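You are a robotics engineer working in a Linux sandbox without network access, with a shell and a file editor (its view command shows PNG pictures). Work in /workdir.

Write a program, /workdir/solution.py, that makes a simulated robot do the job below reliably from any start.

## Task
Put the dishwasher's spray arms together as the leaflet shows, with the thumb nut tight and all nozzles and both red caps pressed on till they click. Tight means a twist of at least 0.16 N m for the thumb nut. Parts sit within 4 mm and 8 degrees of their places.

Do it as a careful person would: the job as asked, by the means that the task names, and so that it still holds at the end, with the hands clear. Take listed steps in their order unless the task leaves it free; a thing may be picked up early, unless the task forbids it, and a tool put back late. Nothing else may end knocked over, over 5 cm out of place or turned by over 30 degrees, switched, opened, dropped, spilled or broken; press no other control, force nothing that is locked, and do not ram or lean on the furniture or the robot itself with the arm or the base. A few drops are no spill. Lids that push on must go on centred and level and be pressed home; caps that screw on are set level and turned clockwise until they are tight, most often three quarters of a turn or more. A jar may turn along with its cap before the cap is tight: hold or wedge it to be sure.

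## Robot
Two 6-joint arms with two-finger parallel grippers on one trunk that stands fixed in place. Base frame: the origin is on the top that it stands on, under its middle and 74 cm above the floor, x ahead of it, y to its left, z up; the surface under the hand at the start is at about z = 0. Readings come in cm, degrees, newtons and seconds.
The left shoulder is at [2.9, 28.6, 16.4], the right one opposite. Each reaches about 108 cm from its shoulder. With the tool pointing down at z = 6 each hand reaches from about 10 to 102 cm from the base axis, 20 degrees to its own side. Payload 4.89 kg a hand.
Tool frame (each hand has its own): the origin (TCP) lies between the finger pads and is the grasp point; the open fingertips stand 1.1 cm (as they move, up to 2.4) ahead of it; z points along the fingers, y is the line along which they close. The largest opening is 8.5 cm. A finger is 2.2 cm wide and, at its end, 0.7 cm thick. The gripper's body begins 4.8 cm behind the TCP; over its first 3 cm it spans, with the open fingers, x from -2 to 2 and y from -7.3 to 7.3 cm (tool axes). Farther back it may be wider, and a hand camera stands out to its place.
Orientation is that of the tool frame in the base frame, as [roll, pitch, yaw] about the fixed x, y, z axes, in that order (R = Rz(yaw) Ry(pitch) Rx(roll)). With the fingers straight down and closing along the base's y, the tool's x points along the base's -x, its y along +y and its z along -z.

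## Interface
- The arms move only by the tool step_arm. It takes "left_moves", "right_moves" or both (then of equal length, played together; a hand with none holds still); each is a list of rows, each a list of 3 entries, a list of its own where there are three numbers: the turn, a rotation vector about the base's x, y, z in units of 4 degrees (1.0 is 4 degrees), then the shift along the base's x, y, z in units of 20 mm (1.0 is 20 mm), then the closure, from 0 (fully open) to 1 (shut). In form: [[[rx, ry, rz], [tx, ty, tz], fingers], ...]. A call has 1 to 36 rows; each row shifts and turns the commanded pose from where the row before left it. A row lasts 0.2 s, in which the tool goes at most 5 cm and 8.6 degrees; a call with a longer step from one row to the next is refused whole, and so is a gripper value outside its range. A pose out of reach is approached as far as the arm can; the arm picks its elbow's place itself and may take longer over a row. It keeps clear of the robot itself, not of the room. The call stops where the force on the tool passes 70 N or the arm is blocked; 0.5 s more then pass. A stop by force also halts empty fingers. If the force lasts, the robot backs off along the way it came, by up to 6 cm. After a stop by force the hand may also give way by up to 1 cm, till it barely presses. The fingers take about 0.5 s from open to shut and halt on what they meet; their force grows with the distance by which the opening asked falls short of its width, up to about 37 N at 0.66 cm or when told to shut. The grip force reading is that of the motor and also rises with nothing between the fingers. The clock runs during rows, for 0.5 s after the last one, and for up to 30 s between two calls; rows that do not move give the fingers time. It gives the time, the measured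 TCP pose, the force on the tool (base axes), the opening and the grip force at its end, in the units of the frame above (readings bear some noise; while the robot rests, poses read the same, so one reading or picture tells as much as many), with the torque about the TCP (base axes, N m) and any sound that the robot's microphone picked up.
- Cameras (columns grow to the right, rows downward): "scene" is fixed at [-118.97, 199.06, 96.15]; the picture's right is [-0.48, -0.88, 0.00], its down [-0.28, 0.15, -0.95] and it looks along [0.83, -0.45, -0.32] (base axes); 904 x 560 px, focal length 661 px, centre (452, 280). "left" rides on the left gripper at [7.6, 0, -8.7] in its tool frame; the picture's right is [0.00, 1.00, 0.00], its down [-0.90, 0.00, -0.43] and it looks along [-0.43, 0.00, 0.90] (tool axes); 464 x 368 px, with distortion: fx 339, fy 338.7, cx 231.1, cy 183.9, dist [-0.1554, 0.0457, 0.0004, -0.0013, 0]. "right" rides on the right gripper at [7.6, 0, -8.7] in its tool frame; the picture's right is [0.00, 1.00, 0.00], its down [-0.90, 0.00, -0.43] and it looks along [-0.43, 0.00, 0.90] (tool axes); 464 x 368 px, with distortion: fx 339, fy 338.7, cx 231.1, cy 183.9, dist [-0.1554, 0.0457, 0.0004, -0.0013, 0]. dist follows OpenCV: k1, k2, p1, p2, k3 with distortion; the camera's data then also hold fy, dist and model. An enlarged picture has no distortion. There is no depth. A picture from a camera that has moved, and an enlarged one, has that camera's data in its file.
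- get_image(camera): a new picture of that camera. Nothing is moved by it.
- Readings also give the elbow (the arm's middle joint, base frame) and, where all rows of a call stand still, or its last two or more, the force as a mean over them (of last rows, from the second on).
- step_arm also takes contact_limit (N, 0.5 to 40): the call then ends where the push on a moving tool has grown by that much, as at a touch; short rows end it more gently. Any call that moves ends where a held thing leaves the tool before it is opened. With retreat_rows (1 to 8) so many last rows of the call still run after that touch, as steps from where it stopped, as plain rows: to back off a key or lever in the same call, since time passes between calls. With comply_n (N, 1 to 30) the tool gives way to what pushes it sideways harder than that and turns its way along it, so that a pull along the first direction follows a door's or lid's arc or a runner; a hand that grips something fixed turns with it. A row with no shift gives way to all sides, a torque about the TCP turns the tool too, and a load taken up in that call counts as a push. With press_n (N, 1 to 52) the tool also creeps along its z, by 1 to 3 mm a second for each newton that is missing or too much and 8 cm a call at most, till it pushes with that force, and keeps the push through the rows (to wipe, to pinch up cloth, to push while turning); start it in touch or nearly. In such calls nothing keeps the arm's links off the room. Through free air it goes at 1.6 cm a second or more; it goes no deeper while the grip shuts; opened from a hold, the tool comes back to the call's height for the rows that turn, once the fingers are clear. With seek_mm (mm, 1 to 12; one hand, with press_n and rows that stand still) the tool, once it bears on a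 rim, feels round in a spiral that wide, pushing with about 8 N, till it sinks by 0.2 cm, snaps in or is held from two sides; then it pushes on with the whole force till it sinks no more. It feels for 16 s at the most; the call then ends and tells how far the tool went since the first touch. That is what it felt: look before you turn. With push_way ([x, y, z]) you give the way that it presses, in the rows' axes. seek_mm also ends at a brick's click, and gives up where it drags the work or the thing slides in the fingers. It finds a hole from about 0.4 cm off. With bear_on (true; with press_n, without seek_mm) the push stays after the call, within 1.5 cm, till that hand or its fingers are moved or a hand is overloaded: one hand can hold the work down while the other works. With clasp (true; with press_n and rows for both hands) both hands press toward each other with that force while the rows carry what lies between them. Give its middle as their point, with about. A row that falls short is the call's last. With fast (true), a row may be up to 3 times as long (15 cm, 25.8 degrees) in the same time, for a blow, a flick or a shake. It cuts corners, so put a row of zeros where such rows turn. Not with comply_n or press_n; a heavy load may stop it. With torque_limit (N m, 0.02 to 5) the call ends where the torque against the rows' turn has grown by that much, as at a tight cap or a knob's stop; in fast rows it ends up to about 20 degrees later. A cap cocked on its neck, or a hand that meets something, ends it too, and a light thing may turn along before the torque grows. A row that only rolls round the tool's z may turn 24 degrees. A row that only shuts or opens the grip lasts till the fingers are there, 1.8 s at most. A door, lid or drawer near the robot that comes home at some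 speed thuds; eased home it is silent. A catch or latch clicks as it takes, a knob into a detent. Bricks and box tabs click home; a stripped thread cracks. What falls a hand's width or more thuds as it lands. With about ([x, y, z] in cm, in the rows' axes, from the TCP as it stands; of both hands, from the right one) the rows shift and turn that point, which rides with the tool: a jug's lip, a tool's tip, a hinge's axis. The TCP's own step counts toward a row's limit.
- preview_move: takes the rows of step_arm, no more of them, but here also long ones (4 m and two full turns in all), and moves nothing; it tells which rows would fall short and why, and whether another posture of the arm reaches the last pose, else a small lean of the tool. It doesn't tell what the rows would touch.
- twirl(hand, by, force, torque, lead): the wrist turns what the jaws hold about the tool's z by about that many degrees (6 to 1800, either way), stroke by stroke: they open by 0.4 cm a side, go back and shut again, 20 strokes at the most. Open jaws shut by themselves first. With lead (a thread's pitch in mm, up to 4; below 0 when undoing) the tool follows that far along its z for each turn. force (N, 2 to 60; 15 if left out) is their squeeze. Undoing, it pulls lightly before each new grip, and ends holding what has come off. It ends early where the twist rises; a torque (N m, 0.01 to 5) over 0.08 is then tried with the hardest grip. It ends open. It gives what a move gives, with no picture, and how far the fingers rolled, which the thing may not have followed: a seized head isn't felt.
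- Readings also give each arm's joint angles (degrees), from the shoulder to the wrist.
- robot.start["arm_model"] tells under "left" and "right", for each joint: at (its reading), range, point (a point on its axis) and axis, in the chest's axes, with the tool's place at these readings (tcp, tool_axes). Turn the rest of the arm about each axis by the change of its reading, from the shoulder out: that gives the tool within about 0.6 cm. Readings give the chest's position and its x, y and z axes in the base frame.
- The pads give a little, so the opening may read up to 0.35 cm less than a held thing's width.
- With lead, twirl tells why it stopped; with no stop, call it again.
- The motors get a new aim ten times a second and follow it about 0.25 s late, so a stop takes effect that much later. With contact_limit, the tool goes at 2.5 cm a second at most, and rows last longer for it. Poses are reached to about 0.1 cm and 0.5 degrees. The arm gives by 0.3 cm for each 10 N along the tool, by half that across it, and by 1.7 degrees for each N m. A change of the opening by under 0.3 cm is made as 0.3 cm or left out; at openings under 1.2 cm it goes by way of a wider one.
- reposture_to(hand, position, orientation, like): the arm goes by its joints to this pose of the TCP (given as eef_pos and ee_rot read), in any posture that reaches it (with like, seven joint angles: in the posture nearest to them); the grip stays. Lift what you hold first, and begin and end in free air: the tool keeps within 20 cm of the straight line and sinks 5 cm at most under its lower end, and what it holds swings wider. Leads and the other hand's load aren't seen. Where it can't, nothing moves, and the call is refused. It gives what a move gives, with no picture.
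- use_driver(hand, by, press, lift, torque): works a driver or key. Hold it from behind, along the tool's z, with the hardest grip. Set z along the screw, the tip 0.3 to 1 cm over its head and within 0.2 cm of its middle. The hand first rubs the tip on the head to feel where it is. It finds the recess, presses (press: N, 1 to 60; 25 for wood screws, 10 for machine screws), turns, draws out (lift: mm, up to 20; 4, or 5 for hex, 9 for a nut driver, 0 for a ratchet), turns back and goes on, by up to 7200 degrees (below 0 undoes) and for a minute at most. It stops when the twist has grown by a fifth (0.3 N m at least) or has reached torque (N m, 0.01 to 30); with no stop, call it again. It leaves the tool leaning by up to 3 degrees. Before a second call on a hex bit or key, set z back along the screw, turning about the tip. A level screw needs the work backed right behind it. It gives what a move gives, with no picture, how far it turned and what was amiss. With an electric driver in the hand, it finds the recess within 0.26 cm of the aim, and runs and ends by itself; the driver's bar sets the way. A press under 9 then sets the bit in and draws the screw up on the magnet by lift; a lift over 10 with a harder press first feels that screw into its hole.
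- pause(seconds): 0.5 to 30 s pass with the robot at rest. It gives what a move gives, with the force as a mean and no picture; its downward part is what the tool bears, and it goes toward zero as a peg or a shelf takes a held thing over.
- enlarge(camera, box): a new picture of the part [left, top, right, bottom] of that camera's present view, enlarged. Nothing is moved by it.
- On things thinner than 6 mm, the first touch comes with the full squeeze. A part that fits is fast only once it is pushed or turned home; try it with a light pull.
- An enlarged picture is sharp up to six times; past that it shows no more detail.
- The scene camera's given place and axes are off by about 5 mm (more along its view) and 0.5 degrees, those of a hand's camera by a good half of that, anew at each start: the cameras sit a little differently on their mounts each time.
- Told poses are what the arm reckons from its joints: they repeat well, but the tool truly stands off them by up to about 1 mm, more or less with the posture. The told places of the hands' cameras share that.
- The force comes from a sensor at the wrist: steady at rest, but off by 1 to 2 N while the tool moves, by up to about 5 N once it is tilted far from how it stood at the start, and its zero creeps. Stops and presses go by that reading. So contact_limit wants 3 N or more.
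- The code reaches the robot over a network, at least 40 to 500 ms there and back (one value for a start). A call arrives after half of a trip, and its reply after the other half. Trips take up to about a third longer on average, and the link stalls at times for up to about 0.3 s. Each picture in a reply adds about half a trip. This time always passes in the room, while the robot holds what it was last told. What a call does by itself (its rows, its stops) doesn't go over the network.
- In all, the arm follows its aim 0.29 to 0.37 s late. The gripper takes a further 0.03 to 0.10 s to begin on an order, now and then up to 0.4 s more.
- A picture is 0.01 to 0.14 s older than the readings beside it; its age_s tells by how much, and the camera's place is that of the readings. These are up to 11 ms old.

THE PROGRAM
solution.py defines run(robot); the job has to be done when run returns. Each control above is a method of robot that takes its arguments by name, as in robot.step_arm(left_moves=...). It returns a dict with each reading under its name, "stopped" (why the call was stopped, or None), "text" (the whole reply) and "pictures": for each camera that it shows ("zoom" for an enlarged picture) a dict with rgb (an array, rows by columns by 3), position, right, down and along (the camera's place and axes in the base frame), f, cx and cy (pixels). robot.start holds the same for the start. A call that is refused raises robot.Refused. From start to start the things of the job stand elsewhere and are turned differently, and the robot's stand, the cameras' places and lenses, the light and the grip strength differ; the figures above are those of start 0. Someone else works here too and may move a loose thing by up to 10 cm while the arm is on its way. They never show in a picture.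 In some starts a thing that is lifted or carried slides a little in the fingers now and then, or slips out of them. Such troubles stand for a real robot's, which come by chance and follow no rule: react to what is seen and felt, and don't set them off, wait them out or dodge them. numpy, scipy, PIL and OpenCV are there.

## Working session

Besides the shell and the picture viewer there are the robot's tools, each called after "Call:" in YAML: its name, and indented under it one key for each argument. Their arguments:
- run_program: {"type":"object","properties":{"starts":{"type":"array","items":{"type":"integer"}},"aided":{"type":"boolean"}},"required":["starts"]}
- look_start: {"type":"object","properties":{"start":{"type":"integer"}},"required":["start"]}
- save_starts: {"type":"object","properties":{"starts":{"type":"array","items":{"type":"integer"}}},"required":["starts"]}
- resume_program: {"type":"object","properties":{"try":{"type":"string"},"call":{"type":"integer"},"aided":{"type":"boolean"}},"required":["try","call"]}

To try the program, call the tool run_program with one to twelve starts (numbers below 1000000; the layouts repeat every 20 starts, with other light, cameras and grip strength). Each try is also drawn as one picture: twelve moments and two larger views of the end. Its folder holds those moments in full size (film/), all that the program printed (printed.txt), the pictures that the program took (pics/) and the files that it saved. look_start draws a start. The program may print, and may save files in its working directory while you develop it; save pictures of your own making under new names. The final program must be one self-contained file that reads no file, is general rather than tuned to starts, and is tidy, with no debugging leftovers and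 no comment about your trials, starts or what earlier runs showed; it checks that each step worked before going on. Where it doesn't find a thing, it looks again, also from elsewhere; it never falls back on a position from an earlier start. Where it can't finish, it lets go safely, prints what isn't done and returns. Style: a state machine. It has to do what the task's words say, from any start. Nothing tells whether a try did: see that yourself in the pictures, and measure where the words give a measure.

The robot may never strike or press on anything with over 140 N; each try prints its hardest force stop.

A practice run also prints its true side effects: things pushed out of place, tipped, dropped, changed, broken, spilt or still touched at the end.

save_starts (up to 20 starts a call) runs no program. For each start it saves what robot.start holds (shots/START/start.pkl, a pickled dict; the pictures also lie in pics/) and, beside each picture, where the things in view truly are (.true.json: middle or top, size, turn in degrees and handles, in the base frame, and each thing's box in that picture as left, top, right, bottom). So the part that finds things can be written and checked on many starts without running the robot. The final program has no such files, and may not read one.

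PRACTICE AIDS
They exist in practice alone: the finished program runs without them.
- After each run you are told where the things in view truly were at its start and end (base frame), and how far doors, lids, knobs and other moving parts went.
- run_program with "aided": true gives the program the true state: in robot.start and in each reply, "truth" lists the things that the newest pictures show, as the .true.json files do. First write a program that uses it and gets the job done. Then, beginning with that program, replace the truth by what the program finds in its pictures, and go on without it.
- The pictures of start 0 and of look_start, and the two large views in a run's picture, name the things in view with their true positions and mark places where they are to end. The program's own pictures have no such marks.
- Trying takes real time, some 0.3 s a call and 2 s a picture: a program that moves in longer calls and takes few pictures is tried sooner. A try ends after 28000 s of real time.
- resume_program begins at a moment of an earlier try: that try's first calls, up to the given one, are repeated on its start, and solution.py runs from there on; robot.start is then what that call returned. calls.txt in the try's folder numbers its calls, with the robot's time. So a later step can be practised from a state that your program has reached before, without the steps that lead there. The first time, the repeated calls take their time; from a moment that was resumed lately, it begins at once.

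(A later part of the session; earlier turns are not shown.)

```bash
cd /workdir && cat src/1_shapes.py
```

```text
"""Put the dishwasher's spray arms together as the leaflet shows.

The leaflet's order is: filter screen, bearing ring, wash arm and rinse arm onto the spindle,
then the thumb nut, two red caps and six nozzles. Parts are found by fitting their edges in the
hand cameras' pictures. Lengths are in cm, angles in degrees and forces in N, in the base frame.
"""
import copy
import itertools
import re
from dataclasses import dataclass, replace
from enum import Enum, auto
from typing import NamedTuple

import cv2
import numpy as np
from scipy.optimize import least_squares
from scipy.spatial.transform import Rotation

UP = np.array([0.0, 0.0, 1.0])


# ---------------------------------------------------------------------------------- poses

def turn(axis, degrees):
    return Rotation.from_euler(axis, degrees, degrees=True).as_matrix()


def from_rotvec(degrees):
    return Rotation.from_rotvec(degrees, degrees=True).as_matrix()


def to_rotvec(matrix):
    return Rotation.from_matrix(matrix).as_rotvec(degrees=True)


def heading(degrees):
    return turn("z", degrees)[:, 0]


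def bearing(vector):
    return float(np.degrees(np.arctan2(vector[1], vector[0])))


def wrap(degrees, period=360.0):
    return (degrees + period / 2) % period - period / 2


def unit(vectors):
    return vectors / np.maximum(np.linalg.norm(vectors, axis=-1, keepdims=True), 1e-9)


def span(a, b):
    """Level distance between two points."""
    return float(np.hypot(a[0] - b[0], a[1] - b[1]))


class Pose:
    """A place p and a turn R; poses compose with @."""

    def __init__(self, p=(0, 0, 0), R=None):
        self.p = np.array(p, float)
        self.R = np.eye(3) if R is None else np.array(R, float)

    def __matmul__(self, other):
        return Pose(self.apply(other.p), self.R @ other.R)

    def inverse(self):
        return Pose(-self.R.T @ self.p, self.R.T)

    def apply(self, points):
        return np.asarray(points, float) @ self.R.T + self.p

    def undo(self, points):
        return (np.asarray(points, float) - self.p) @ self.R

    def shifted(self, by):
        return Pose(self.p + by, self.R)

    def at_height(self, z):
        return Pose([self.p[0], self.p[1], z], self.R)

    def turned(self, R, about):
        return Pose(about + R @ (self.p - about), R @ self.R)

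    @property
    def yaw(self):
        return bearing(self.R[:, 0])

    @property
    def tilt(self):
        return float(np.degrees(np.arccos(np.clip(self.R[2, 2], -1, 1))))


def level(pose):
    """The same place and yaw, upright."""
    return Pose(pose.p, turn("z", pose.yaw))


# --------------------------------------------------------------------------------- solids

def line_edge(a, b, spacing):
    count = max(1, int(round(np.linalg.norm(b - a) / spacing)))
    points = a + np.outer((np.arange(count) + 0.5) / count, b - a)
    return points, np.tile(unit(b - a), (count, 1))


def circle_edge(r, z, spacing):
    count = max(10, int(2 * np.pi * r / spacing))
    angle = np.arange(count) * 2 * np.pi / count
    cos, sin = np.cos(angle), np.sin(angle)
    return np.c_[r * cos, r * sin, np.full(count, z)], np.c_[-sin, cos, np.zeros(count)]


class Turned:
    """A solid of revolution about its z: its outline and its bore as (r, z), bottom to top."""

    def __init__(self, outline, bore=(), pose=None):
        self.outline = np.array(outline, float)
        self.bore = np.array(bore, float).reshape(-1, 2)
        self.pose = pose or Pose()
        self.middle = UP * self.outline[[0, -1], 1].mean()
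        self.reach = np.linalg.norm(self.outline - [0, self.middle[2]], axis=1).max()

    def holds(self, points, margin):
        r, z = np.hypot(points[..., 0], points[..., 1]), points[..., 2]
        radii, heights = self.outline.T
        inside = (z > heights[0] + margin) & (z < heights[-1] - margin)
        inside &= r < np.minimum(np.interp(z + margin, heights, radii),
                                 np.interp(z - margin, heights, radii)) - margin
        if len(self.bore):
            inside &= r > np.interp(z, self.bore[:, 1], self.bore[:, 0]) + margin
        return inside

    def edges(self, eye, spacing):
        found = [circle_edge(r, z, spacing) for r, z in np.vstack([self.outline, self.bore])]
        reach, toward = max(np.hypot(eye[0], eye[1]), 1e-6), np.arctan2(eye[1], eye[0])
        for (r0, z0), (r1, z1) in zip(self.outline, self.outline[1:]):
            if z1 - z0 < 0.3:
                continue
            cos = (r0 + (eye[2] - z0) * (r1 - r0) / (z1 - z0)) / reach
            if abs(cos) < 1:
                for angle in (toward - np.arccos(cos), toward + np.arccos(cos)):
                    out = np.array([np.cos(angle), np.sin(angle), 0])
                    found.append(line_edge(r0 * out + z0 * UP, r1 * out + z1 * UP, spacing))
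        return found


class Prism:
    """A convex outline, counter-clockwise in its xy, drawn out from z0 to z1."""

    def __init__(self, outline, z0, z1, pose=None, sharp=True):
        self.outline = np.array(outline, float)
        self.z0, self.z1, self.sharp = z0, z1, sharp
        self.pose = pose or Pose()
        sides = np.roll(self.outline, -1, axis=0) - self.outline
        self.normals = unit(np.c_[sides[:, 1], -sides[:, 0]])
        self.limits = np.sum(self.normals * self.outline, axis=1)
        self.middle = np.r_[self.outline.mean(axis=0), (z0 + z1) / 2]
        self.reach = np.hypot(np.linalg.norm(self.outline - self.middle[:2], axis=1).max(), (z1 - z0) / 2)

    def holds(self, points, margin):
        inside = (points[..., 2] > self.z0 + margin) & (points[..., 2] < self.z1 - margin)
        inside[inside] = np.all(points[inside][:, :2] @ self.normals.T < self.limits - margin, axis=1)
        return inside

    def edges(self, eye, spacing):
        found = []
        for a, b in zip(self.outline, np.roll(self.outline, -1, axis=0)):
            found += [line_edge(np.r_[a, z], np.r_[b, z], spacing) for z in (self.z0, self.z1)]
            if self.sharp:
                found.append(line_edge(np.r_[a, self.z0], np.r_[a, self.z1], spacing))
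        return found


class Mark:
    """A circle that shows on a part but hides nothing."""

    def __init__(self, r, at):
        self.r, self.pose = r, Pose(at)
        self.middle, self.reach = np.zeros(3), 0.0

    def holds(self, points, margin):
        return np.zeros(points.shape[:-1], bool)

    def edges(self, eye, spacing):
        return [circle_edge(self.r, 0, spacing)]


def box(x0, x1, y0, y1, z0, z1):
    return Prism([(x0, y0), (x1, y0), (x1, y1), (x0, y1)], z0, z1)


# ---------------------------------------------------------------------------------- parts

@dataclass(eq=False)
class Kind:
    """A kind of part. Its frame lies in the middle of its underside, x along an arm."""
    name: str
    solids: list
    radius: float
    height: float
    circles: tuple = ()       # (r, z) of the circles by which it is spotted from above
    hue: tuple = None         # or the colour by which it is spotted: middle and half width
    spots: int = 5            # how many of the likeliest circles are tried
    match: float = 0.3        # the share of its edges that has to be found
    long: bool = False
    lengthwise: int = 1       # of the edge points that run along its x, one in so many is fitted
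    width: float = 0.0        # between the fingers
    grip_z: float = 0.0       # the fingertips' height over its underside
    seat_z: float = 0.0       # its underside's height on the spindle
    leeway: float = 0.0       # how far above that it may be let go
    peek: tuple = (0, 0)      # how far it is held aside, along the tool's x and y, to show its place
    rests: tuple = (0,)       # the tilts near which it may come to rest after a fall
    fixed_z: bool = False     # it stands on the table itself
    stub: "Kind" = None       # an arm's kind of stub
    stubs: tuple = ()         # and where they stand on one half of it
    hold_at: float = 0.0      # where an arm is held while its other half is pressed
    hold_z: float = 0.0
    hold_width: float = 0.0


HALVES = (Pose(), Pose(R=turn("z", 180)))


WASH_STUB = Kind(
    "stub", [Turned([(0.595, -0.08), (0.595, 0.76), (0.5, 0.86)]), Mark(0.38, [0, 0, 0.86])], 0.6, 0.86, match=0.4)
RINSE_STUB = Kind(
    "stub", [Turned([(0.645, -0.4), (0.645, 0), (0.36, 0.001), (0.36, 0.69), (0.255, 0.8)])], 0.65, 0.8, match=0.4)
WASH_STUBS = (Pose([12.22, 0, 1.8]),)
RINSE_STUBS = tuple(Pose([r, 0, 1.7]) for r in (5.0, 8.77, 12.54))


def solids_at(kind, pose):
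    """A kind's solids, moved to a pose."""
    solids = [copy.copy(solid) for solid in kind.solids]
    for solid in solids:
        solid.pose = pose @ solid.pose
    return solids


def wash_arm_solids():
    solids = [Turned([(1.99, 0), (1.99, 1.8)], [(0.66, 0), (0.66, 1.7), (0.75, 1.8)])]
    blade = [(1.4, -1.365), (13.5, -1.185), (13.98, -0.7), (13.98, 0.7), (13.5, 1.185), (1.4, 1.365)]
    lug = [(1.68, 1.8), (2.6, 1.8), (2.6, 2.62), (1.92, 2.62), (1.68, 2.38)]
    for half in HALVES:
        solids += [Prism(blade, 0.08, 1.7, half, sharp=False), Prism(lug, -1.08, 1.08, half @ Pose(R=turn("x", 90)))]
        solids += [solid for stub in WASH_STUBS for solid in solids_at(WASH_STUB, half @ stub)]
    return solids


def rinse_arm_solids():
    solids = [box(-1.58, 1.58, -1.58, 1.58, 0, 1.6), Mark(0.7, [0, 0, 1.6])]
    for half in HALVES:
        solids.append(Turned([(0.77, 1.58), (0.77, 14.0), (0.57, 14.2)], pose=half @ Pose([0, 0, 0.8], turn("y", 90))))
        solids += [solid for stub in RINSE_STUBS for solid in solids_at(RINSE_STUB, half @ stub)]
    return solids


FOOT = Kind(
    "spindle foot",
    [Turned([(5.98, 0), (5.98, 1.2)]), Turned([(1.6, 1.2), (1.6, 2.85), (1.45, 3.0)]),
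     Turned([(0.59, 3.0), (0.59, 7.42), (0.42, 7.58)]), Turned([(0.4, 7.58), (0.4, 8.92), (0.27, 9.1)])],
    6.0, 9.1, circles=((6, 1.2), (1.55, 2.9)), fixed_z=True)
SCREEN = Kind(
    "filter screen",
    [Turned([(5.69, 0), (5.69, 1.4)], [(5.38, 0.12), (5.38, 1.4)]),
     Turned([(2.1, 0.25), (2.1, 1.33)], [(1.675, 0.25), (1.675, 1.2), (1.76, 1.33)])],
    5.7, 1.4, circles=((5.55, 1.4), (2.05, 1.2), (1.65, 1.2)), match=0.38,
    width=4.1, grip_z=0.42, seat_z=1.2, leeway=0.9, peek=(5, 5.5), rests=(0, 12))
RING = Kind(
    "bearing ring", [Turned([(1.5, 0), (1.5, 1.0)], [(0.655, 0), (0.655, 0.9), (0.755, 1.0)])],
    1.5, 1.0, circles=((1.5, 1.0), (0.7, 1.0)), match=0.6,
    width=2.93, grip_z=0.18, seat_z=3.0, leeway=1.0, peek=(3, 0), rests=(0, 25))
WASH = Kind(
    "wash arm", wash_arm_solids(), 14.0, 2.65, circles=((0.65, 1.8), (1.95, 1.8)), match=0.42, long=True,
    width=3.9, grip_z=0.3, seat_z=4.0, leeway=1.0, peek=(3, 5), rests=(0, 90, -90, 135, -135),
    stub=WASH_STUB, stubs=WASH_STUBS, hold_at=9.3, hold_z=0.3, hold_width=2.5)
RINSE = Kind(
    "rinse arm", rinse_arm_solids(), 14.2, 2.5, circles=((0.68, 1.6),), spots=10, match=0.25, long=True,
    width=3.2, grip_z=0.6, seat_z=5.8, leeway=0.55, peek=(3, 5), rests=(0, 90, -90, 135, -135),
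    stub=RINSE_STUB, stubs=RINSE_STUBS, hold_at=10.65, hold_z=-0.1, hold_width=1.54)
NUT = Kind(
    "thumb nut",
    [Turned([(0.87, 0), (0.87, 0.5), (1.5, 0.501), (1.5, 1.5)], [(0.51, 0), (0.43, 0.09), (0.43, 1.41), (0.51, 1.5)])],
    1.5, 1.5, hue=(42, 14), match=0.5,
    width=2.9, grip_z=0.5, seat_z=7.5, leeway=1.1, peek=(3, 0), rests=(0, 35, 90, 180))
CAP = Kind(
    "red cap", [Turned([(1.05, 0), (1.05, 1.3), (0.9, 1.45)], [(0.72, 0), (0.62, 0.1), (0.62, 1.1), (0, 1.101)])],
    1.05, 1.45, hue=(3, 14), match=0.5, width=2.1, grip_z=0.2, peek=(3, 0), rests=(0, 90, 180))
NOZZLE = Kind(
    "nozzle",
    [Turned([(0.75, 0), (0.75, 1.3), (0.4, 1.7)]), Mark(0.12, [0, 0, 1.7]), Mark(0.44, [0, 0, 0])],
    0.75, 1.7, hue=(218, 25), match=0.35, width=1.5, grip_z=0.2, peek=(3, 0), rests=(0, 90, 130, 180))


@dataclass(eq=False)
class Body:
    """A part at a pose, with the share and the number of its edge points that its last fit found."""
    kind: Kind
    pose: Pose
    match: float = 0.0
    found: int = 0

    @property
    def middle(self):
        return self.pose.apply(UP * self.kind.height / 2)


def joined(parts):
    """One kind made of several, each at a pose; it is spotted as the foot or the screen on it is."""
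    solids, circles = [], ()
    for kind, pose in parts:
        solids += solids_at(kind, pose)
        if kind in (FOOT, SCREEN):
            circles = tuple((r, z + pose.p[2]) for r, z in kind.circles)
    long = any(kind.long for kind, _ in parts)
    return Kind("assembly", solids, FOOT.radius, FOOT.height, circles, match=0.25, long=long, fixed_z=True)


def core(body):
    """Points along an arm, or the middle of a round part, and how far it reaches round them."""
    if not body.kind.long:
        return body.middle[None], body.kind.radius
    return body.pose.apply(np.outer(np.linspace(-13, 13, 27), [1, 0, 0])), 1.0


def overlap(body, other):
    """Whether two bodies would stand well within each other."""
    (points, radius), (other_points, other_radius) = core(body), core(other)
    gaps = np.linalg.norm(points[:, None, :2] - other_points[None, :, :2], axis=2)
    return gaps.min() < 0.7 * (radius + other_radius)


def fingertip(gap):
    """How far the fingertips stand ahead of the TCP at an opening."""
    return 1.1 + np.sqrt(5.715 ** 2 - (gap / 2 - 0.55) ** 2) - np.sqrt(5.715 ** 2 - 3.7 ** 2)


def fingers(tool, gap):
    """The gripper, as a thing that hides others."""
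    tip, y = fingertip(gap), gap / 2
    solids = []
    for half in HALVES:
        for block in (box(-1.2, 1.2, y - 0.1, y + 0.85, tip - 4, tip + 0.1),
                      box(-1.1, 1.1, y, y + 2.0, tip - 4, tip - 0.7),
                      box(-2.1, 2.1, y - 0.2, y + 6, tip - 9, tip - 3.2)):
            block.pose = half
            solids.append(block)
    return Body(Kind("fingers", solids, 0, 0), tool)


def has_room(tool, gap, bodies):
    """Whether the gripper can come down to a pose without meeting one of the bodies."""
    points = [(body.pose @ solid.pose).apply(at)
              for body in bodies if span(body.middle, tool.p) < 24
              for solid in body.kind.solids for at, _ in solid.edges(50 * UP, 0.4)]
    if not points:
        return True
    points = np.vstack([np.vstack(points) - rise * UP for rise in (0, 1.5, 3, 5)])
    return not any(solid.holds((tool @ solid.pose).undo(points), -0.15).any()
                   for solid in fingers(tool, gap).kind.solids)
```

```bash
cd /workdir && cat src/2_vision.py
```

```text
# --------------------------------------------------------------------------------- vision

SIGHT_STEPS = np.r_[np.arange(0.07, 1.2, 0.09), 1.25 * 1.13 ** np.arange(22)]


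def grain_field(image, sigma):
    """Gradients, their noise level, and each pixel's edge direction as (cos 2a, sin 2a)."""
    smooth = cv2.GaussianBlur(image, (0, 0), sigma)
    gx = cv2.Sobel(smooth, cv2.CV_32F, 1, 0, scale=1 / 8)
    gy = cv2.Sobel(smooth, cv2.CV_32F, 0, 1, scale=1 / 8)
    xx, yy, xy = (gx * gx).sum(2), (gy * gy).sum(2), (gx * gy).sum(2)
    noise = float(np.clip(2.2 * np.sqrt(np.percentile(xx + yy, 35)), 0.9, 4.0))
    total = xx + yy + noise ** 2
    return gx, gy, noise, np.dstack([(xx - yy) / total, 2 * xy / total])


def lookup(image, pixels):
    """The image's values at pixels given as an array of rows by columns by 2."""
    pixels = np.ascontiguousarray(pixels, np.float32)
    return cv2.remap(image, pixels, None, cv2.INTER_LINEAR, borderMode=cv2.BORDER_REPLICATE)


class Camera:
    """A picture's camera: as told, and moved on its mount by a shift and a turn."""

    def __init__(self, data, mount=np.zeros(6)):
        axes = np.column_stack([data["right"], data["down"], data["along"]])
        self.told = Pose(data["position"], Rotation.from_matrix(axes).as_matrix())
        self.size = np.array(data["rgb"].shape[1::-1])
        self.focal = np.array([data["f"], data.get("fy", data["f"])], float)
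        self.centre = np.array([data["cx"], data["cy"]], float)
        self.dist = np.array(data.get("dist", np.zeros(5)), float)
        self.remount(mount)

    def remount(self, mount):
        self.pose = self.told @ Pose(mount[:3], from_rotvec(mount[3:]))

    def project(self, points):
        local = self.pose.undo(points)
        depth = np.maximum(local[..., 2], 0.5)
        x, y = np.clip(local[..., 0] / depth, -1.2, 1.2), np.clip(local[..., 1] / depth, -1.2, 1.2)
        k1, k2, p1, p2, k3 = self.dist
        r2 = x * x + y * y
        scale = 1 + r2 * (k1 + r2 * (k2 + r2 * k3))
        bent = np.stack([x * scale + 2 * p1 * x * y + p2 * (r2 + 2 * x * x),
                         y * scale + 2 * p2 * x * y + p1 * (r2 + 2 * y * y)], axis=-1)
        return bent * self.focal + self.centre

    def on_plane(self, pixel, z):
        """The point at height z that a pixel shows."""
        flat = ((np.asarray(pixel, float) - self.centre) / self.focal).reshape(1, 1, 2)
        ray = self.pose.R @ np.r_[cv2.undistortPoints(flat, np.eye(3), self.dist).ravel(), 1]
        return self.pose.p + ray * (z - self.pose.p[2]) / min(ray[2], -1e-3)

    def scale(self, point):
        """Pixels to the cm at a point."""
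        return self.focal[0] / max(self.pose.undo(point)[2], 1.0)


class View(Camera):
    """A picture made ready for fitting, with the things that hide parts of it."""

    def __init__(self, data, mount=np.zeros(6), hiding=()):
        super().__init__(data, mount)
        self.rgb = np.asarray(data["rgb"], np.float32)
        self.hiding = list(hiding)
        self.gx, self.gy, self.noise, self.grain = grain_field(self.rgb, 1.0)

    def within(self, pixels, border=3):
        return np.all((pixels > border) & (pixels < self.size - 1 - border), axis=-1)

    def sees(self, points, bodies):
        """Which points are in the picture and hidden by none of the bodies."""
        seen = self.within(self.project(points))
        for body in list(bodies) + self.hiding:
            for solid in body.kind.solids:
                frame = body.pose @ solid.pose
                start = frame.undo(points)
                toward = unit(frame.undo(self.pose.p) - start)
                near = seen & (np.linalg.norm(np.cross(solid.middle - start, toward), axis=1) < solid.reach)
                path = start[near, None] + toward[near, None] * SIGHT_STEPS[:, None]
                seen[near] = ~solid.holds(path, 0.012).any(axis=1)
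        return seen

    def edges(self, body, others=(), spacing_px=3.5):
        """Points on the body's visible edges and the edges' directions, in its own frame."""
        spacing = max(spacing_px / self.scale(body.middle), 0.05)
        points, tangents = [], []
        for solid in body.kind.solids:
            for at, along in solid.edges((body.pose @ solid.pose).undo(self.pose.p), spacing):
                points.append(solid.pose.apply(at))
                tangents.append(along @ solid.pose.R.T)
        points, tangents = np.vstack(points), np.vstack(tangents)
        kept = (np.abs(tangents[:, 0]) < 0.9) | (np.arange(len(points)) % body.kind.lengthwise == 0)
        points, tangents = points[kept], tangents[kept]
        placed = body.pose.apply(points)
        seen = self.sees(placed, [body, *others])
        seen &= np.abs(np.sum(unit(placed - self.pose.p) * (tangents @ body.pose.R.T), axis=1)) < 0.97
        return points[seen], tangents[seen]

    def drawn(self, pose, points, tangents):
        """Pixels and edge normals of a body's edge points."""
        pixels = self.project(pose.apply(points))
        along = unit(self.project(pose.apply(points + 0.01 * tangents)) - pixels)
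        return pixels, np.stack([-along[..., 1], along[..., 0]], axis=-1)

    def agreement(self, pixels, normals):
        """How well the picture's edges run as the normals say; pixels is tries by points by 2."""
        grain = lookup(self.grain, pixels)
        nx, ny = normals[..., 0], normals[..., 1]
        return (grain[..., 0] * (nx * nx - ny * ny) + grain[..., 1] * 2 * nx * ny) * self.within(pixels)

    def nearest_edges(self, pixels, normals, reach):
        """For each pixel, the offset along its normal to the likeliest edge, and its strength."""
        offsets = np.arange(-reach - 1, reach + 2.0)
        at = pixels[:, None] + normals[:, None] * offsets[:, None]
        gx, gy = lookup(self.gx, at), lookup(self.gy, at)
        nx, ny = normals[:, 0, None, None], normals[:, 1, None, None]
        across = np.linalg.norm(gx * nx + gy * ny, axis=2)
        along = np.linalg.norm(gy * nx - gx * ny, axis=2)
        before, middle, after = across[:, :-2], across[:, 1:-1], across[:, 2:]
        strength = middle ** 2 / (middle ** 2 + 4 * along[:, 1:-1] ** 2 + self.noise ** 2)
        strength *= (middle >= before) & (middle > after)
        exact = offsets[1:-1] + (after - before) / (2 * np.maximum(2 * middle - before - after, 1e-6))
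        nearness = np.exp(-(offsets[1:-1] / (0.9 * reach)) ** 2)
        rows, best = np.arange(len(pixels)), np.argmax(strength * middle ** 0.3 * nearness, axis=1)
        return np.clip(exact[rows, best], -reach, reach), strength[rows, best]


def slide(body, views, reach, others=(), axes=np.eye(3)[:2]):
    """Shift the body along two axes, by up to reach (one or one each), to where it agrees best."""
    reach = np.broadcast_to(reach, 2)
    step = max(1.2 / max(view.scale(body.middle) for view in views), np.sqrt(reach.prod()) / 28)
    ticks = [np.arange(-count, count + 1) * step for count in np.ceil(reach / step)]
    shifts = np.stack(np.meshgrid(*ticks), axis=-1).reshape(-1, 2) @ axes
    score = -1e-3 * np.linalg.norm(shifts, axis=1)
    for view in views:
        points, tangents = view.edges(body, others)
        if len(points) < 8:
            continue
        every = max(1, len(points) // 300)
        points, tangents = points[::every], tangents[::every]
        normals = view.drawn(body.pose, points, tangents)[1]
        score += view.agreement(view.project(body.pose.apply(points) + shifts[:, None]), normals).sum(axis=1)
    return Body(body.kind, body.pose.shifted(shifts[np.argmax(score)]))


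def swivel(body, views, yaws, others=()):
    """Turn the body about the upright through its middle to where its edges agree best."""
    poses = [body.pose.turned(turn("z", yaw), body.middle) for yaw in yaws]
    score = np.zeros(len(poses))
    for first in range(0, len(poses), 15):
        group = poses[first:first + 15]
        for view in views:
            points, tangents = view.edges(Body(body.kind, group[len(group) // 2]), others, spacing_px=6)
            if len(points):
                pixels, normals = map(np.array, zip(*[view.drawn(pose, points, tangents) for pose in group]))
                score[first:first + 15] += view.agreement(pixels, normals).sum(axis=1) / np.sqrt(len(points))
    return Body(body.kind, poses[np.argmax(score)])


def refine(body, views, doubt, others=(), axes=np.eye(3), reaches=(5, 4, 3, 2, 2), pivot=None):
    """Fit the body's pose to the pictures' edges.

    doubt gives how far it may be off: three shifts along the axes and three turns about them
    (through the pivot, its middle if none is given); zero keeps that freedom fixed.
    """
    doubt = np.array(doubt, float)
    free = np.flatnonzero(doubt)
    pivot = body.middle if pivot is None else pivot

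    def posed(change):
        return body.pose.turned(from_rotvec(axes @ change[3:]), pivot).shifted(axes @ change[:3])

    change = np.zeros(6)
    for count, reach in enumerate(reaches):
        pose = posed(change)
        if count % 2 == 0:
            edges = [view.edges(Body(body.kind, pose), others) for view in views]
        slopes, misses, strengths = [], [], []
        for view, (points, tangents) in zip(views, edges):
            if len(points) == 0:
                continue
            pixels, normals = view.drawn(pose, points, tangents)
            miss, strength = view.nearest_edges(pixels, normals, reach)
            moved = [view.project(posed(change + 0.01 * np.eye(6)[k]).apply(points)) for k in free]
            slopes.append(np.stack([np.sum((m - pixels) * normals, axis=1) / 0.01 for m in moved], axis=1))
            misses.append(miss)
            strengths.append(strength)
        if sum(map(len, misses)) < 12:
            return Body(body.kind, body.pose, 0.0)
        slope, miss, strength = np.vstack(slopes), np.concatenate(misses), np.concatenate(strengths)
        step = np.zeros(len(free))
        for _ in range(4):
            weight = 0.25 * strength ** 2 / (1 + ((miss - slope @ step) / (0.4 * reach)) ** 2)
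            step = np.linalg.solve(slope.T @ (slope * weight[:, None]) + np.diag(doubt[free] ** -2),
                                   slope.T @ (weight * miss) - change[free] / doubt[free] ** 2)
        change[free] += step
    found = (np.abs(miss - slope @ step) < 1.3) & (strength > 0.45)
    return Body(body.kind, posed(change), found.mean(), found.sum())


def locate(body, views, reach, others=(), z=0.0):
    """Find a body that lies within reach of where it is thought to be."""
    return refine(slide(body, views, reach, others), views, (1, 1, z, 0, 0, 10 * body.kind.long), others)


def ways_to_lie(body):
    """The poses in which a part may have come to rest after a fall."""
    if body.kind.long:
        turns = [turn("YX", [pitch, roll]) for pitch in (0, 12, -12) for roll in body.kind.rests]
    else:
        turns = [turn("ZY", [way, tilt]) for tilt in body.kind.rests for way in range(0, 360 if tilt % 180 else 1, 45)]
    return [body.pose.turned(body.pose.R @ R @ body.pose.R.T, body.middle) for R in turns]


def triangulate(body, views, others, reach):
    """Fit a body freely in two views: first across the first one's line of sight, then along it."""
    if body.kind.long:
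        body = slide(body, views[:1], (3 * reach, reach), others, level(body.pose).R.T[:2])
        body = swivel(body, views[:1], np.arange(-7, 8), others)
    else:
        body = slide(body, views[:1], reach, others)
        if 1 < body.pose.tilt < 179:
            body = slide(swivel(body, views[:1], np.arange(-20, 21, 4), others), views[:1], 0.3, others)
    ray = unit(body.middle - views[0].pose.p)
    body = slide(body, views[1:], (3 * reach, 0.1), others, np.array([ray, unit(np.cross(ray, heading(90)))]))
    return refine(body, views, (1, 1, 1, 8, 8, 8), others, reaches=(9, 7, 5, 4, 3, 2, 2))


def recognise(body, views, others):
    """Find in two views a part that may lie on its side, upside down or on top of something."""
    kind, fits = body.kind, []
    telling = replace(kind, lengthwise=5 if kind.long else 1)
    for reach in (2.5, 0.3):
        fits += [triangulate(Body(telling, pose), views, others, reach) for pose in ways_to_lie(body)]
        best = max(fits, key=lambda fit: fit.match * fit.found * (0.4 < fit.middle[2] < FOOT.height + 1))
        body = Body(kind, Pose(best.middle - UP * kind.height / 2, level(best.pose).R))
    global FITS
    FITS = fits
    upright = refine(Body(telling, body.pose), views, (1, 1, 1, 0, 0, 8), others)
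    return replace(upright if upright.match > 0.9 * best.match and best.pose.tilt < 6 else best, kind=kind)


def circle_spots(view, circles, floor, count):
    """The likeliest middles of level circles (r, z) that stand on the floor."""
    cell = max(1.1 / view.scale(view.on_plane(view.size / 2, floor)), 0.06)
    middle = view.on_plane(view.size / 2, floor)
    ticks = np.arange(-230, 231) * cell
    grid = np.stack(np.meshgrid(middle[0] + ticks, middle[1] + ticks), axis=-1)
    score = np.zeros(grid.shape[:2], np.float32)
    for r, z in circles:
        pixels = view.project(np.dstack([grid, np.full(score.shape, floor + z)]))
        seen = view.within(pixels)
        grain = grain_field(lookup(view.rgb, pixels), 1.0)[3] * seen[..., None]
        half = int(r / cell) + 2
        x, y = np.meshgrid(*[np.arange(-half, half + 1.0)] * 2)
        radius = np.maximum(np.hypot(x, y), 1e-6)
        band = np.maximum(1 - np.abs(radius - r / cell) / 1.2, 0)
        for layer, way in enumerate((x * x - y * y, 2 * x * y)):
            score += cv2.filter2D(grain[..., layer].astype(np.float32), -1, band * way / radius ** 2 / band.sum(),
                                  borderType=cv2.BORDER_CONSTANT)
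    peaks = np.argwhere((score == cv2.dilate(score, np.ones((13, 13)))) & (score > 0.12 * len(circles)))
    peaks = sorted(peaks, key=lambda at: -score[tuple(at)])[:count]
    return [np.r_[grid[tuple(at)], floor] for at in peaks]


def colour_mask(view, kind):
    """Where the picture has the part's colour, once its cast is taken out."""
    rgb = cv2.GaussianBlur(view.rgb, (0, 0), 0.8)
    flat = rgb[::4, ::4].reshape(-1, 3)
    pale = flat[(np.ptp(flat, axis=1) < 0.42 * flat.max(axis=1)) & (flat.max(axis=1) > 70) & (flat.max(axis=1) < 245)]
    cast = np.median(pale / pale.mean(axis=1, keepdims=True), axis=0) if len(pale) > 50 else np.ones(3)
    hue, purity, value = cv2.split(cv2.cvtColor((rgb / cast / 255).astype(np.float32), cv2.COLOR_RGB2HSV))
    return (np.abs(wrap(hue - kind.hue[0])) < kind.hue[1]) & (purity > 0.45) & (value > 0.13)


def colour_spots(view, kind, floor):
    """The middles of patches that have the part's colour and about its size."""
    mask = cv2.morphologyEx(colour_mask(view, kind).astype(np.uint8), cv2.MORPH_CLOSE, np.ones((3, 3)))
    _, _, stats, middles = cv2.connectedComponentsWithStats(mask)
    spots = []
    for (_, _, wide, high, area), pixel in zip(stats[1:], middles[1:]):
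        spot = view.on_plane(pixel, floor + kind.height / 2)
        size = kind.radius * view.scale(spot)
        if 0.3 < area / (np.pi * size ** 2) < 3.6 and max(wide, high) < 6 * size:
            spots.append(spot)
    return spots


def distinct(bodies):
    """The bodies by their match, less those that lie where a better one of their kind does."""
    kept = []
    for body in sorted(bodies, key=lambda body: -body.match):
        if all(other.kind is not body.kind or span(other.middle, body.middle) > body.kind.radius for other in kept):
            kept.append(body)
    return kept


def guesses(view, kind, floor):
    """What may be parts of a kind in a picture from above, the likeliest first."""
    spots = colour_spots(view, kind, floor) if kind.hue else circle_spots(view, kind.circles, floor, kind.spots)
    bodies = [Body(kind, Pose([spot[0], spot[1], floor])) for spot in spots]
    if kind.long:
        bodies = [swivel(body, [view], np.arange(0, 180, 2)) for body in bodies]
        bodies = [slide(body, [view], (13, 1), axes=body.pose.R.T[:2]) for body in bodies]
        bodies = [swivel(body, [view], np.arange(-7, 8)) for body in bodies]
    return distinct(locate(body, [view], 0.5) for body in bodies)


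def sight(view, kind, floor):
    """The parts of a kind that a picture shows upright on a floor."""
    return [body for body in guesses(view, kind, floor) if body.match > kind.match]


def calibrate(views, bodies):
    """How the camera truly sits on its mount, from several views of parts that lie still."""
    mount, mount_doubt = np.zeros(6), np.array([0.3, 0.3, 0.3, 0.4, 0.4, 0.4])
    marks = [np.array([UP * body.kind.height / 2] + [(half @ stub).p for stub in body.kind.stubs[-1:] for half in HALVES])
             for body in bodies]
    places = [body.pose.apply(mark) for body, mark in zip(bodies, marks)]
    starts = np.cumsum([0] + [len(mark) for mark in marks])
    points = np.vstack(places)
    for reach in (1.0, 0.3):
        sightings = []
        for view in views:
            numbers, pixels = [], []
            for body, mark, first in zip(bodies, marks, starts):
                found = locate(body, [view], reach)
                for number, pixel in enumerate(view.project(found.pose.apply(mark)), first):
                    if found.match > body.kind.match and view.within(pixel, 10):
                        numbers.append(number)
                        pixels.append(pixel)
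            sightings.append((view, numbers, np.reshape(pixels, (-1, 2))))

        def misses(guess):
            moved = points + np.c_[guess[6:].reshape(-1, 2), np.zeros(len(points))]
            found = [0.3 * guess[:6] / mount_doubt, 0.1 * guess[6:]]
            for view, numbers, pixels in sightings:
                view.remount(guess[:6])
                found.append((view.project(moved[numbers]) - pixels).ravel())
            return np.concatenate(found)

        mount = least_squares(misses, np.r_[mount, np.zeros(2 * len(points))], loss="cauchy", f_scale=0.7).x[:6]
        for view in views:
            view.remount(mount)
        bodies = [locate(body, views, 0.8) for body in bodies]
    return mount, bodies
```

```bash
cd /workdir && cat src/3_motion.py
```

```text
# --------------------------------------------------------------------------------- motion

DOWN = np.diag([-1.0, 1.0, -1.0])
CAMERA_LEAN = 25.5      # at this lean of the tool its camera looks straight down
TRAVEL_Z = 14.0         # a tool at this height clears the assembly, also with a part in it
MOST_ROWS = 36
WIDEST = 8.5


class Dropped(Exception):
    """The part has left the fingers."""


class Hindered(Exception):
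    """A move did not get where it should."""


def tool_turn(yaw=0.0, lean=0.0, roll=0.0):
    """The tool's turn: fingers down, then leaning so that its camera's side rises, then yawed."""
    return turn("ZYX", [yaw, lean, roll]) @ DOWN


class Hand:
    """An arm's readings, the pose that it was last told, and what it holds."""

    def __init__(self, name, start):
        self.name, self.side = name, 1 if name == "left" else -1
        self.read(start)
        self.aim = self.tool
        self.closure = 0.0
        self.held = None        # a Body in the tool's frame
        self.taken_at = None    # the tool's pose and its opening as it gripped that
        self.taken_gap = 0.0
        self.mount = np.zeros(6)
        self.camera = Camera(start["pictures"][name])
        self.eye = self.tool.inverse() @ self.camera.told
        self.base = np.add(start["arm_model"][name]["point"][0], start["chest position"])

    def read(self, reply):
        self.tool = Pose(reply[f"{self.name}_eef_pos"], turn("xyz", reply[f"{self.name}_ee_rot"]))
        self.force = np.array(reply[f"{self.name}_wrist_force"], float)
        self.gap = reply[f"{self.name}_finger_gap"]
        self.joints = reply[f"{self.name}_joint angles"]

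    @property
    def load(self):
        """The held part where it is now, as a list of none or one."""
        return [Body(self.held.kind, self.tool @ self.held.pose)] if self.held else []

    def angles(self, pose, near=None):
        """Yaw, lean and roll, with the yaw unwound to the middle of the wrist's range or near a yaw."""
        near = -35.0 * self.side if near is None else near
        yaw, lean, roll = Rotation.from_matrix(pose.R @ DOWN).as_euler("ZYX", degrees=True)
        return np.array([near + wrap(yaw - near), lean, roll])

    def rows(self, path, stride, swing=8.0):
        """The rows that lead from the aim through the poses of the path."""
        place, angles = self.aim.p, self.angles(self.aim, self.side * (self.joints[6] - self.joints[0]))
        rows = []
        for pose in path:
            shift, change = pose.p - place, self.angles(pose) - angles
            count = int(np.ceil(max(np.linalg.norm(shift) / stride, np.linalg.norm(change) / swing) - 1e-3))
            for k in range(count):
                before, after = (tool_turn(*(angles + change * n / count)) for n in (k, k + 1))
                rows.append([(to_rotvec(after @ before.T) / 4).tolist(), (shift / count / 2).tolist(), self.closure])
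            place, angles = pose.p, angles + change
        return rows

    def viewpoint(self, point, distance, yaw=0.0, lean=0.0):
        """The tool's pose at which its camera looks at the point."""
        R = tool_turn(yaw, lean)
        return Pose(point - R @ self.eye.apply(distance * UP), R)


class Rig:
    """The robot: moves that are checked, and pictures that are ready for fitting."""

    def __init__(self, robot):
        self.robot = robot
        self.hands = [Hand(name, robot.start) for name in ("left", "right")]
        self.clicked = False

    def other(self, hand):
        return self.hands[hand is self.hands[0]]

    def nearer(self, point):
        return min(self.hands, key=lambda hand: span(hand.base, point))

    def call(self, control, **arguments):
        reply = getattr(self.robot, control)(**arguments)
        for hand in self.hands:
            hand.read(reply)
        self.clicked |= bool(re.search(r"heard:.*(snap|click)", reply["text"]))
        return reply

    @staticmethod
    def together(rows, count):
        """The hands' rows as step_arm takes them, filled up to count with rows that stand still."""
        return {f"{hand.name}_moves": own + [[[0, 0, 0], [0, 0, 0], hand.closure]] * (count - len(own))
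                for hand, own in rows.items()}

    def play(self, paths, stride, rest=1, **limits):
        """Take each hand through its poses, and tell whether they got through."""
        rows = {hand: hand.rows(path, stride) for hand, path in paths.items()}
        count = max(max(map(len, rows.values())) + rest, 1)
        moves, stopped, short = self.together(rows, count), None, False
        for first in range(0, count, MOST_ROWS):
            reply = self.call("step_arm", **{key: own[first:first + MOST_ROWS] for key, own in moves.items()}, **limits)
            stopped, short = reply["stopped"], "out of reach" in reply["text"]
            if stopped or short:
                break
        for hand, path in paths.items():
            hand.aim = hand.tool if stopped or short else path[-1]
        for hand in self.hands:
            if hand.held and (hand.gap < hand.taken_gap - 0.4 or "left the tool" in (stopped or "")):
                raise Dropped
        return not (stopped or short)

    def go_together(self, paths, stride=4.0):
        """Move through free air. The readings at the end also show where the aims truly are."""
        if not self.play(paths, stride):
            raise Hindered("a move fell short")
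        for hand in paths:
            miss, twist = hand.tool.p - hand.aim.p, to_rotvec(hand.tool.R @ hand.aim.R.T)
            share = 1.0 if np.linalg.norm(miss) > 0.3 or np.linalg.norm(twist) > 2 else 0.3
            hand.aim = Pose(hand.aim.p + share * miss, from_rotvec(share * twist) @ hand.aim.R)

    def go(self, hand, *path, stride=3.0):
        self.go_together({hand: path}, stride)

    @staticmethod
    def route(hand, goal):
        """The way to a pose at a height where nothing stands."""
        z = max(TRAVEL_Z, hand.aim.p[2], goal.p[2])
        return [hand.aim.at_height(z), goal.at_height(z), goal]

    def travel(self, hand, goal):
        self.go(hand, *self.route(hand, goal), stride=3.0 if hand.held else 4.0)

    def feel(self, hand, goal, force):
        """Move slowly till the goal or a touch; returns how far above the goal the tool has stopped."""
        self.play({hand: [goal]}, 0.4, rest=0, contact_limit=force)
        return hand.tool.p[2] - goal.p[2]

    def seek(self, hand):
        """Let the held part feel round for its pin, then take the push off it."""
        self.call("step_arm", **self.together({hand: []}, 2), press_n=8, seek_mm=3, push_way=[0, 0, -1])
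        hand.aim = hand.tool
        self.go(hand, hand.aim.shifted(0.3 * UP))

    def reaches(self, hand, *path):
        rows = {hand: hand.rows(path, 15.0, 30.0)}
        reply = self.robot.preview_move(**self.together(rows, max(len(rows[hand]), 1)))
        return "fall short" not in reply["text"]

    def set_fingers(self, hand, gap):
        """Set the opening that the hand's next rows ask for."""
        hand.closure = float(np.clip(1 - gap / WIDEST, 0, 1))

    def grip(self, hand, gap=0.0):
        self.set_fingers(hand, gap)
        self.play({hand: [hand.aim]}, 1.0)

    def release(self, hand, width):
        hand.held = None
        self.grip(hand, width + 1.1)

    def view(self, hand, data):
        return View(data, hand.mount, [fingers(hand.tool, hand.gap)])

    def picture(self, hand):
        return self.view(hand, self.robot.get_image(camera=hand.name)["pictures"][hand.name])

    def zoom(self, hand, point, radius):
        """An enlarged picture that shows about this radius round the point."""
        camera = hand.camera
        camera.told = hand.tool @ hand.eye
        camera.remount(hand.mount)
        half = camera.size / 2 * np.clip(radius * camera.scale(point) / (camera.size[1] / 2), 1 / 6, 1)
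        middle = np.clip(camera.project(point), half, camera.size - half)
        box = [int(round(edge)) for edge in np.r_[middle - half, middle + half]]
        return self.view(hand, self.robot.enlarge(camera=hand.name, box=box)["pictures"]["zoom"])
```

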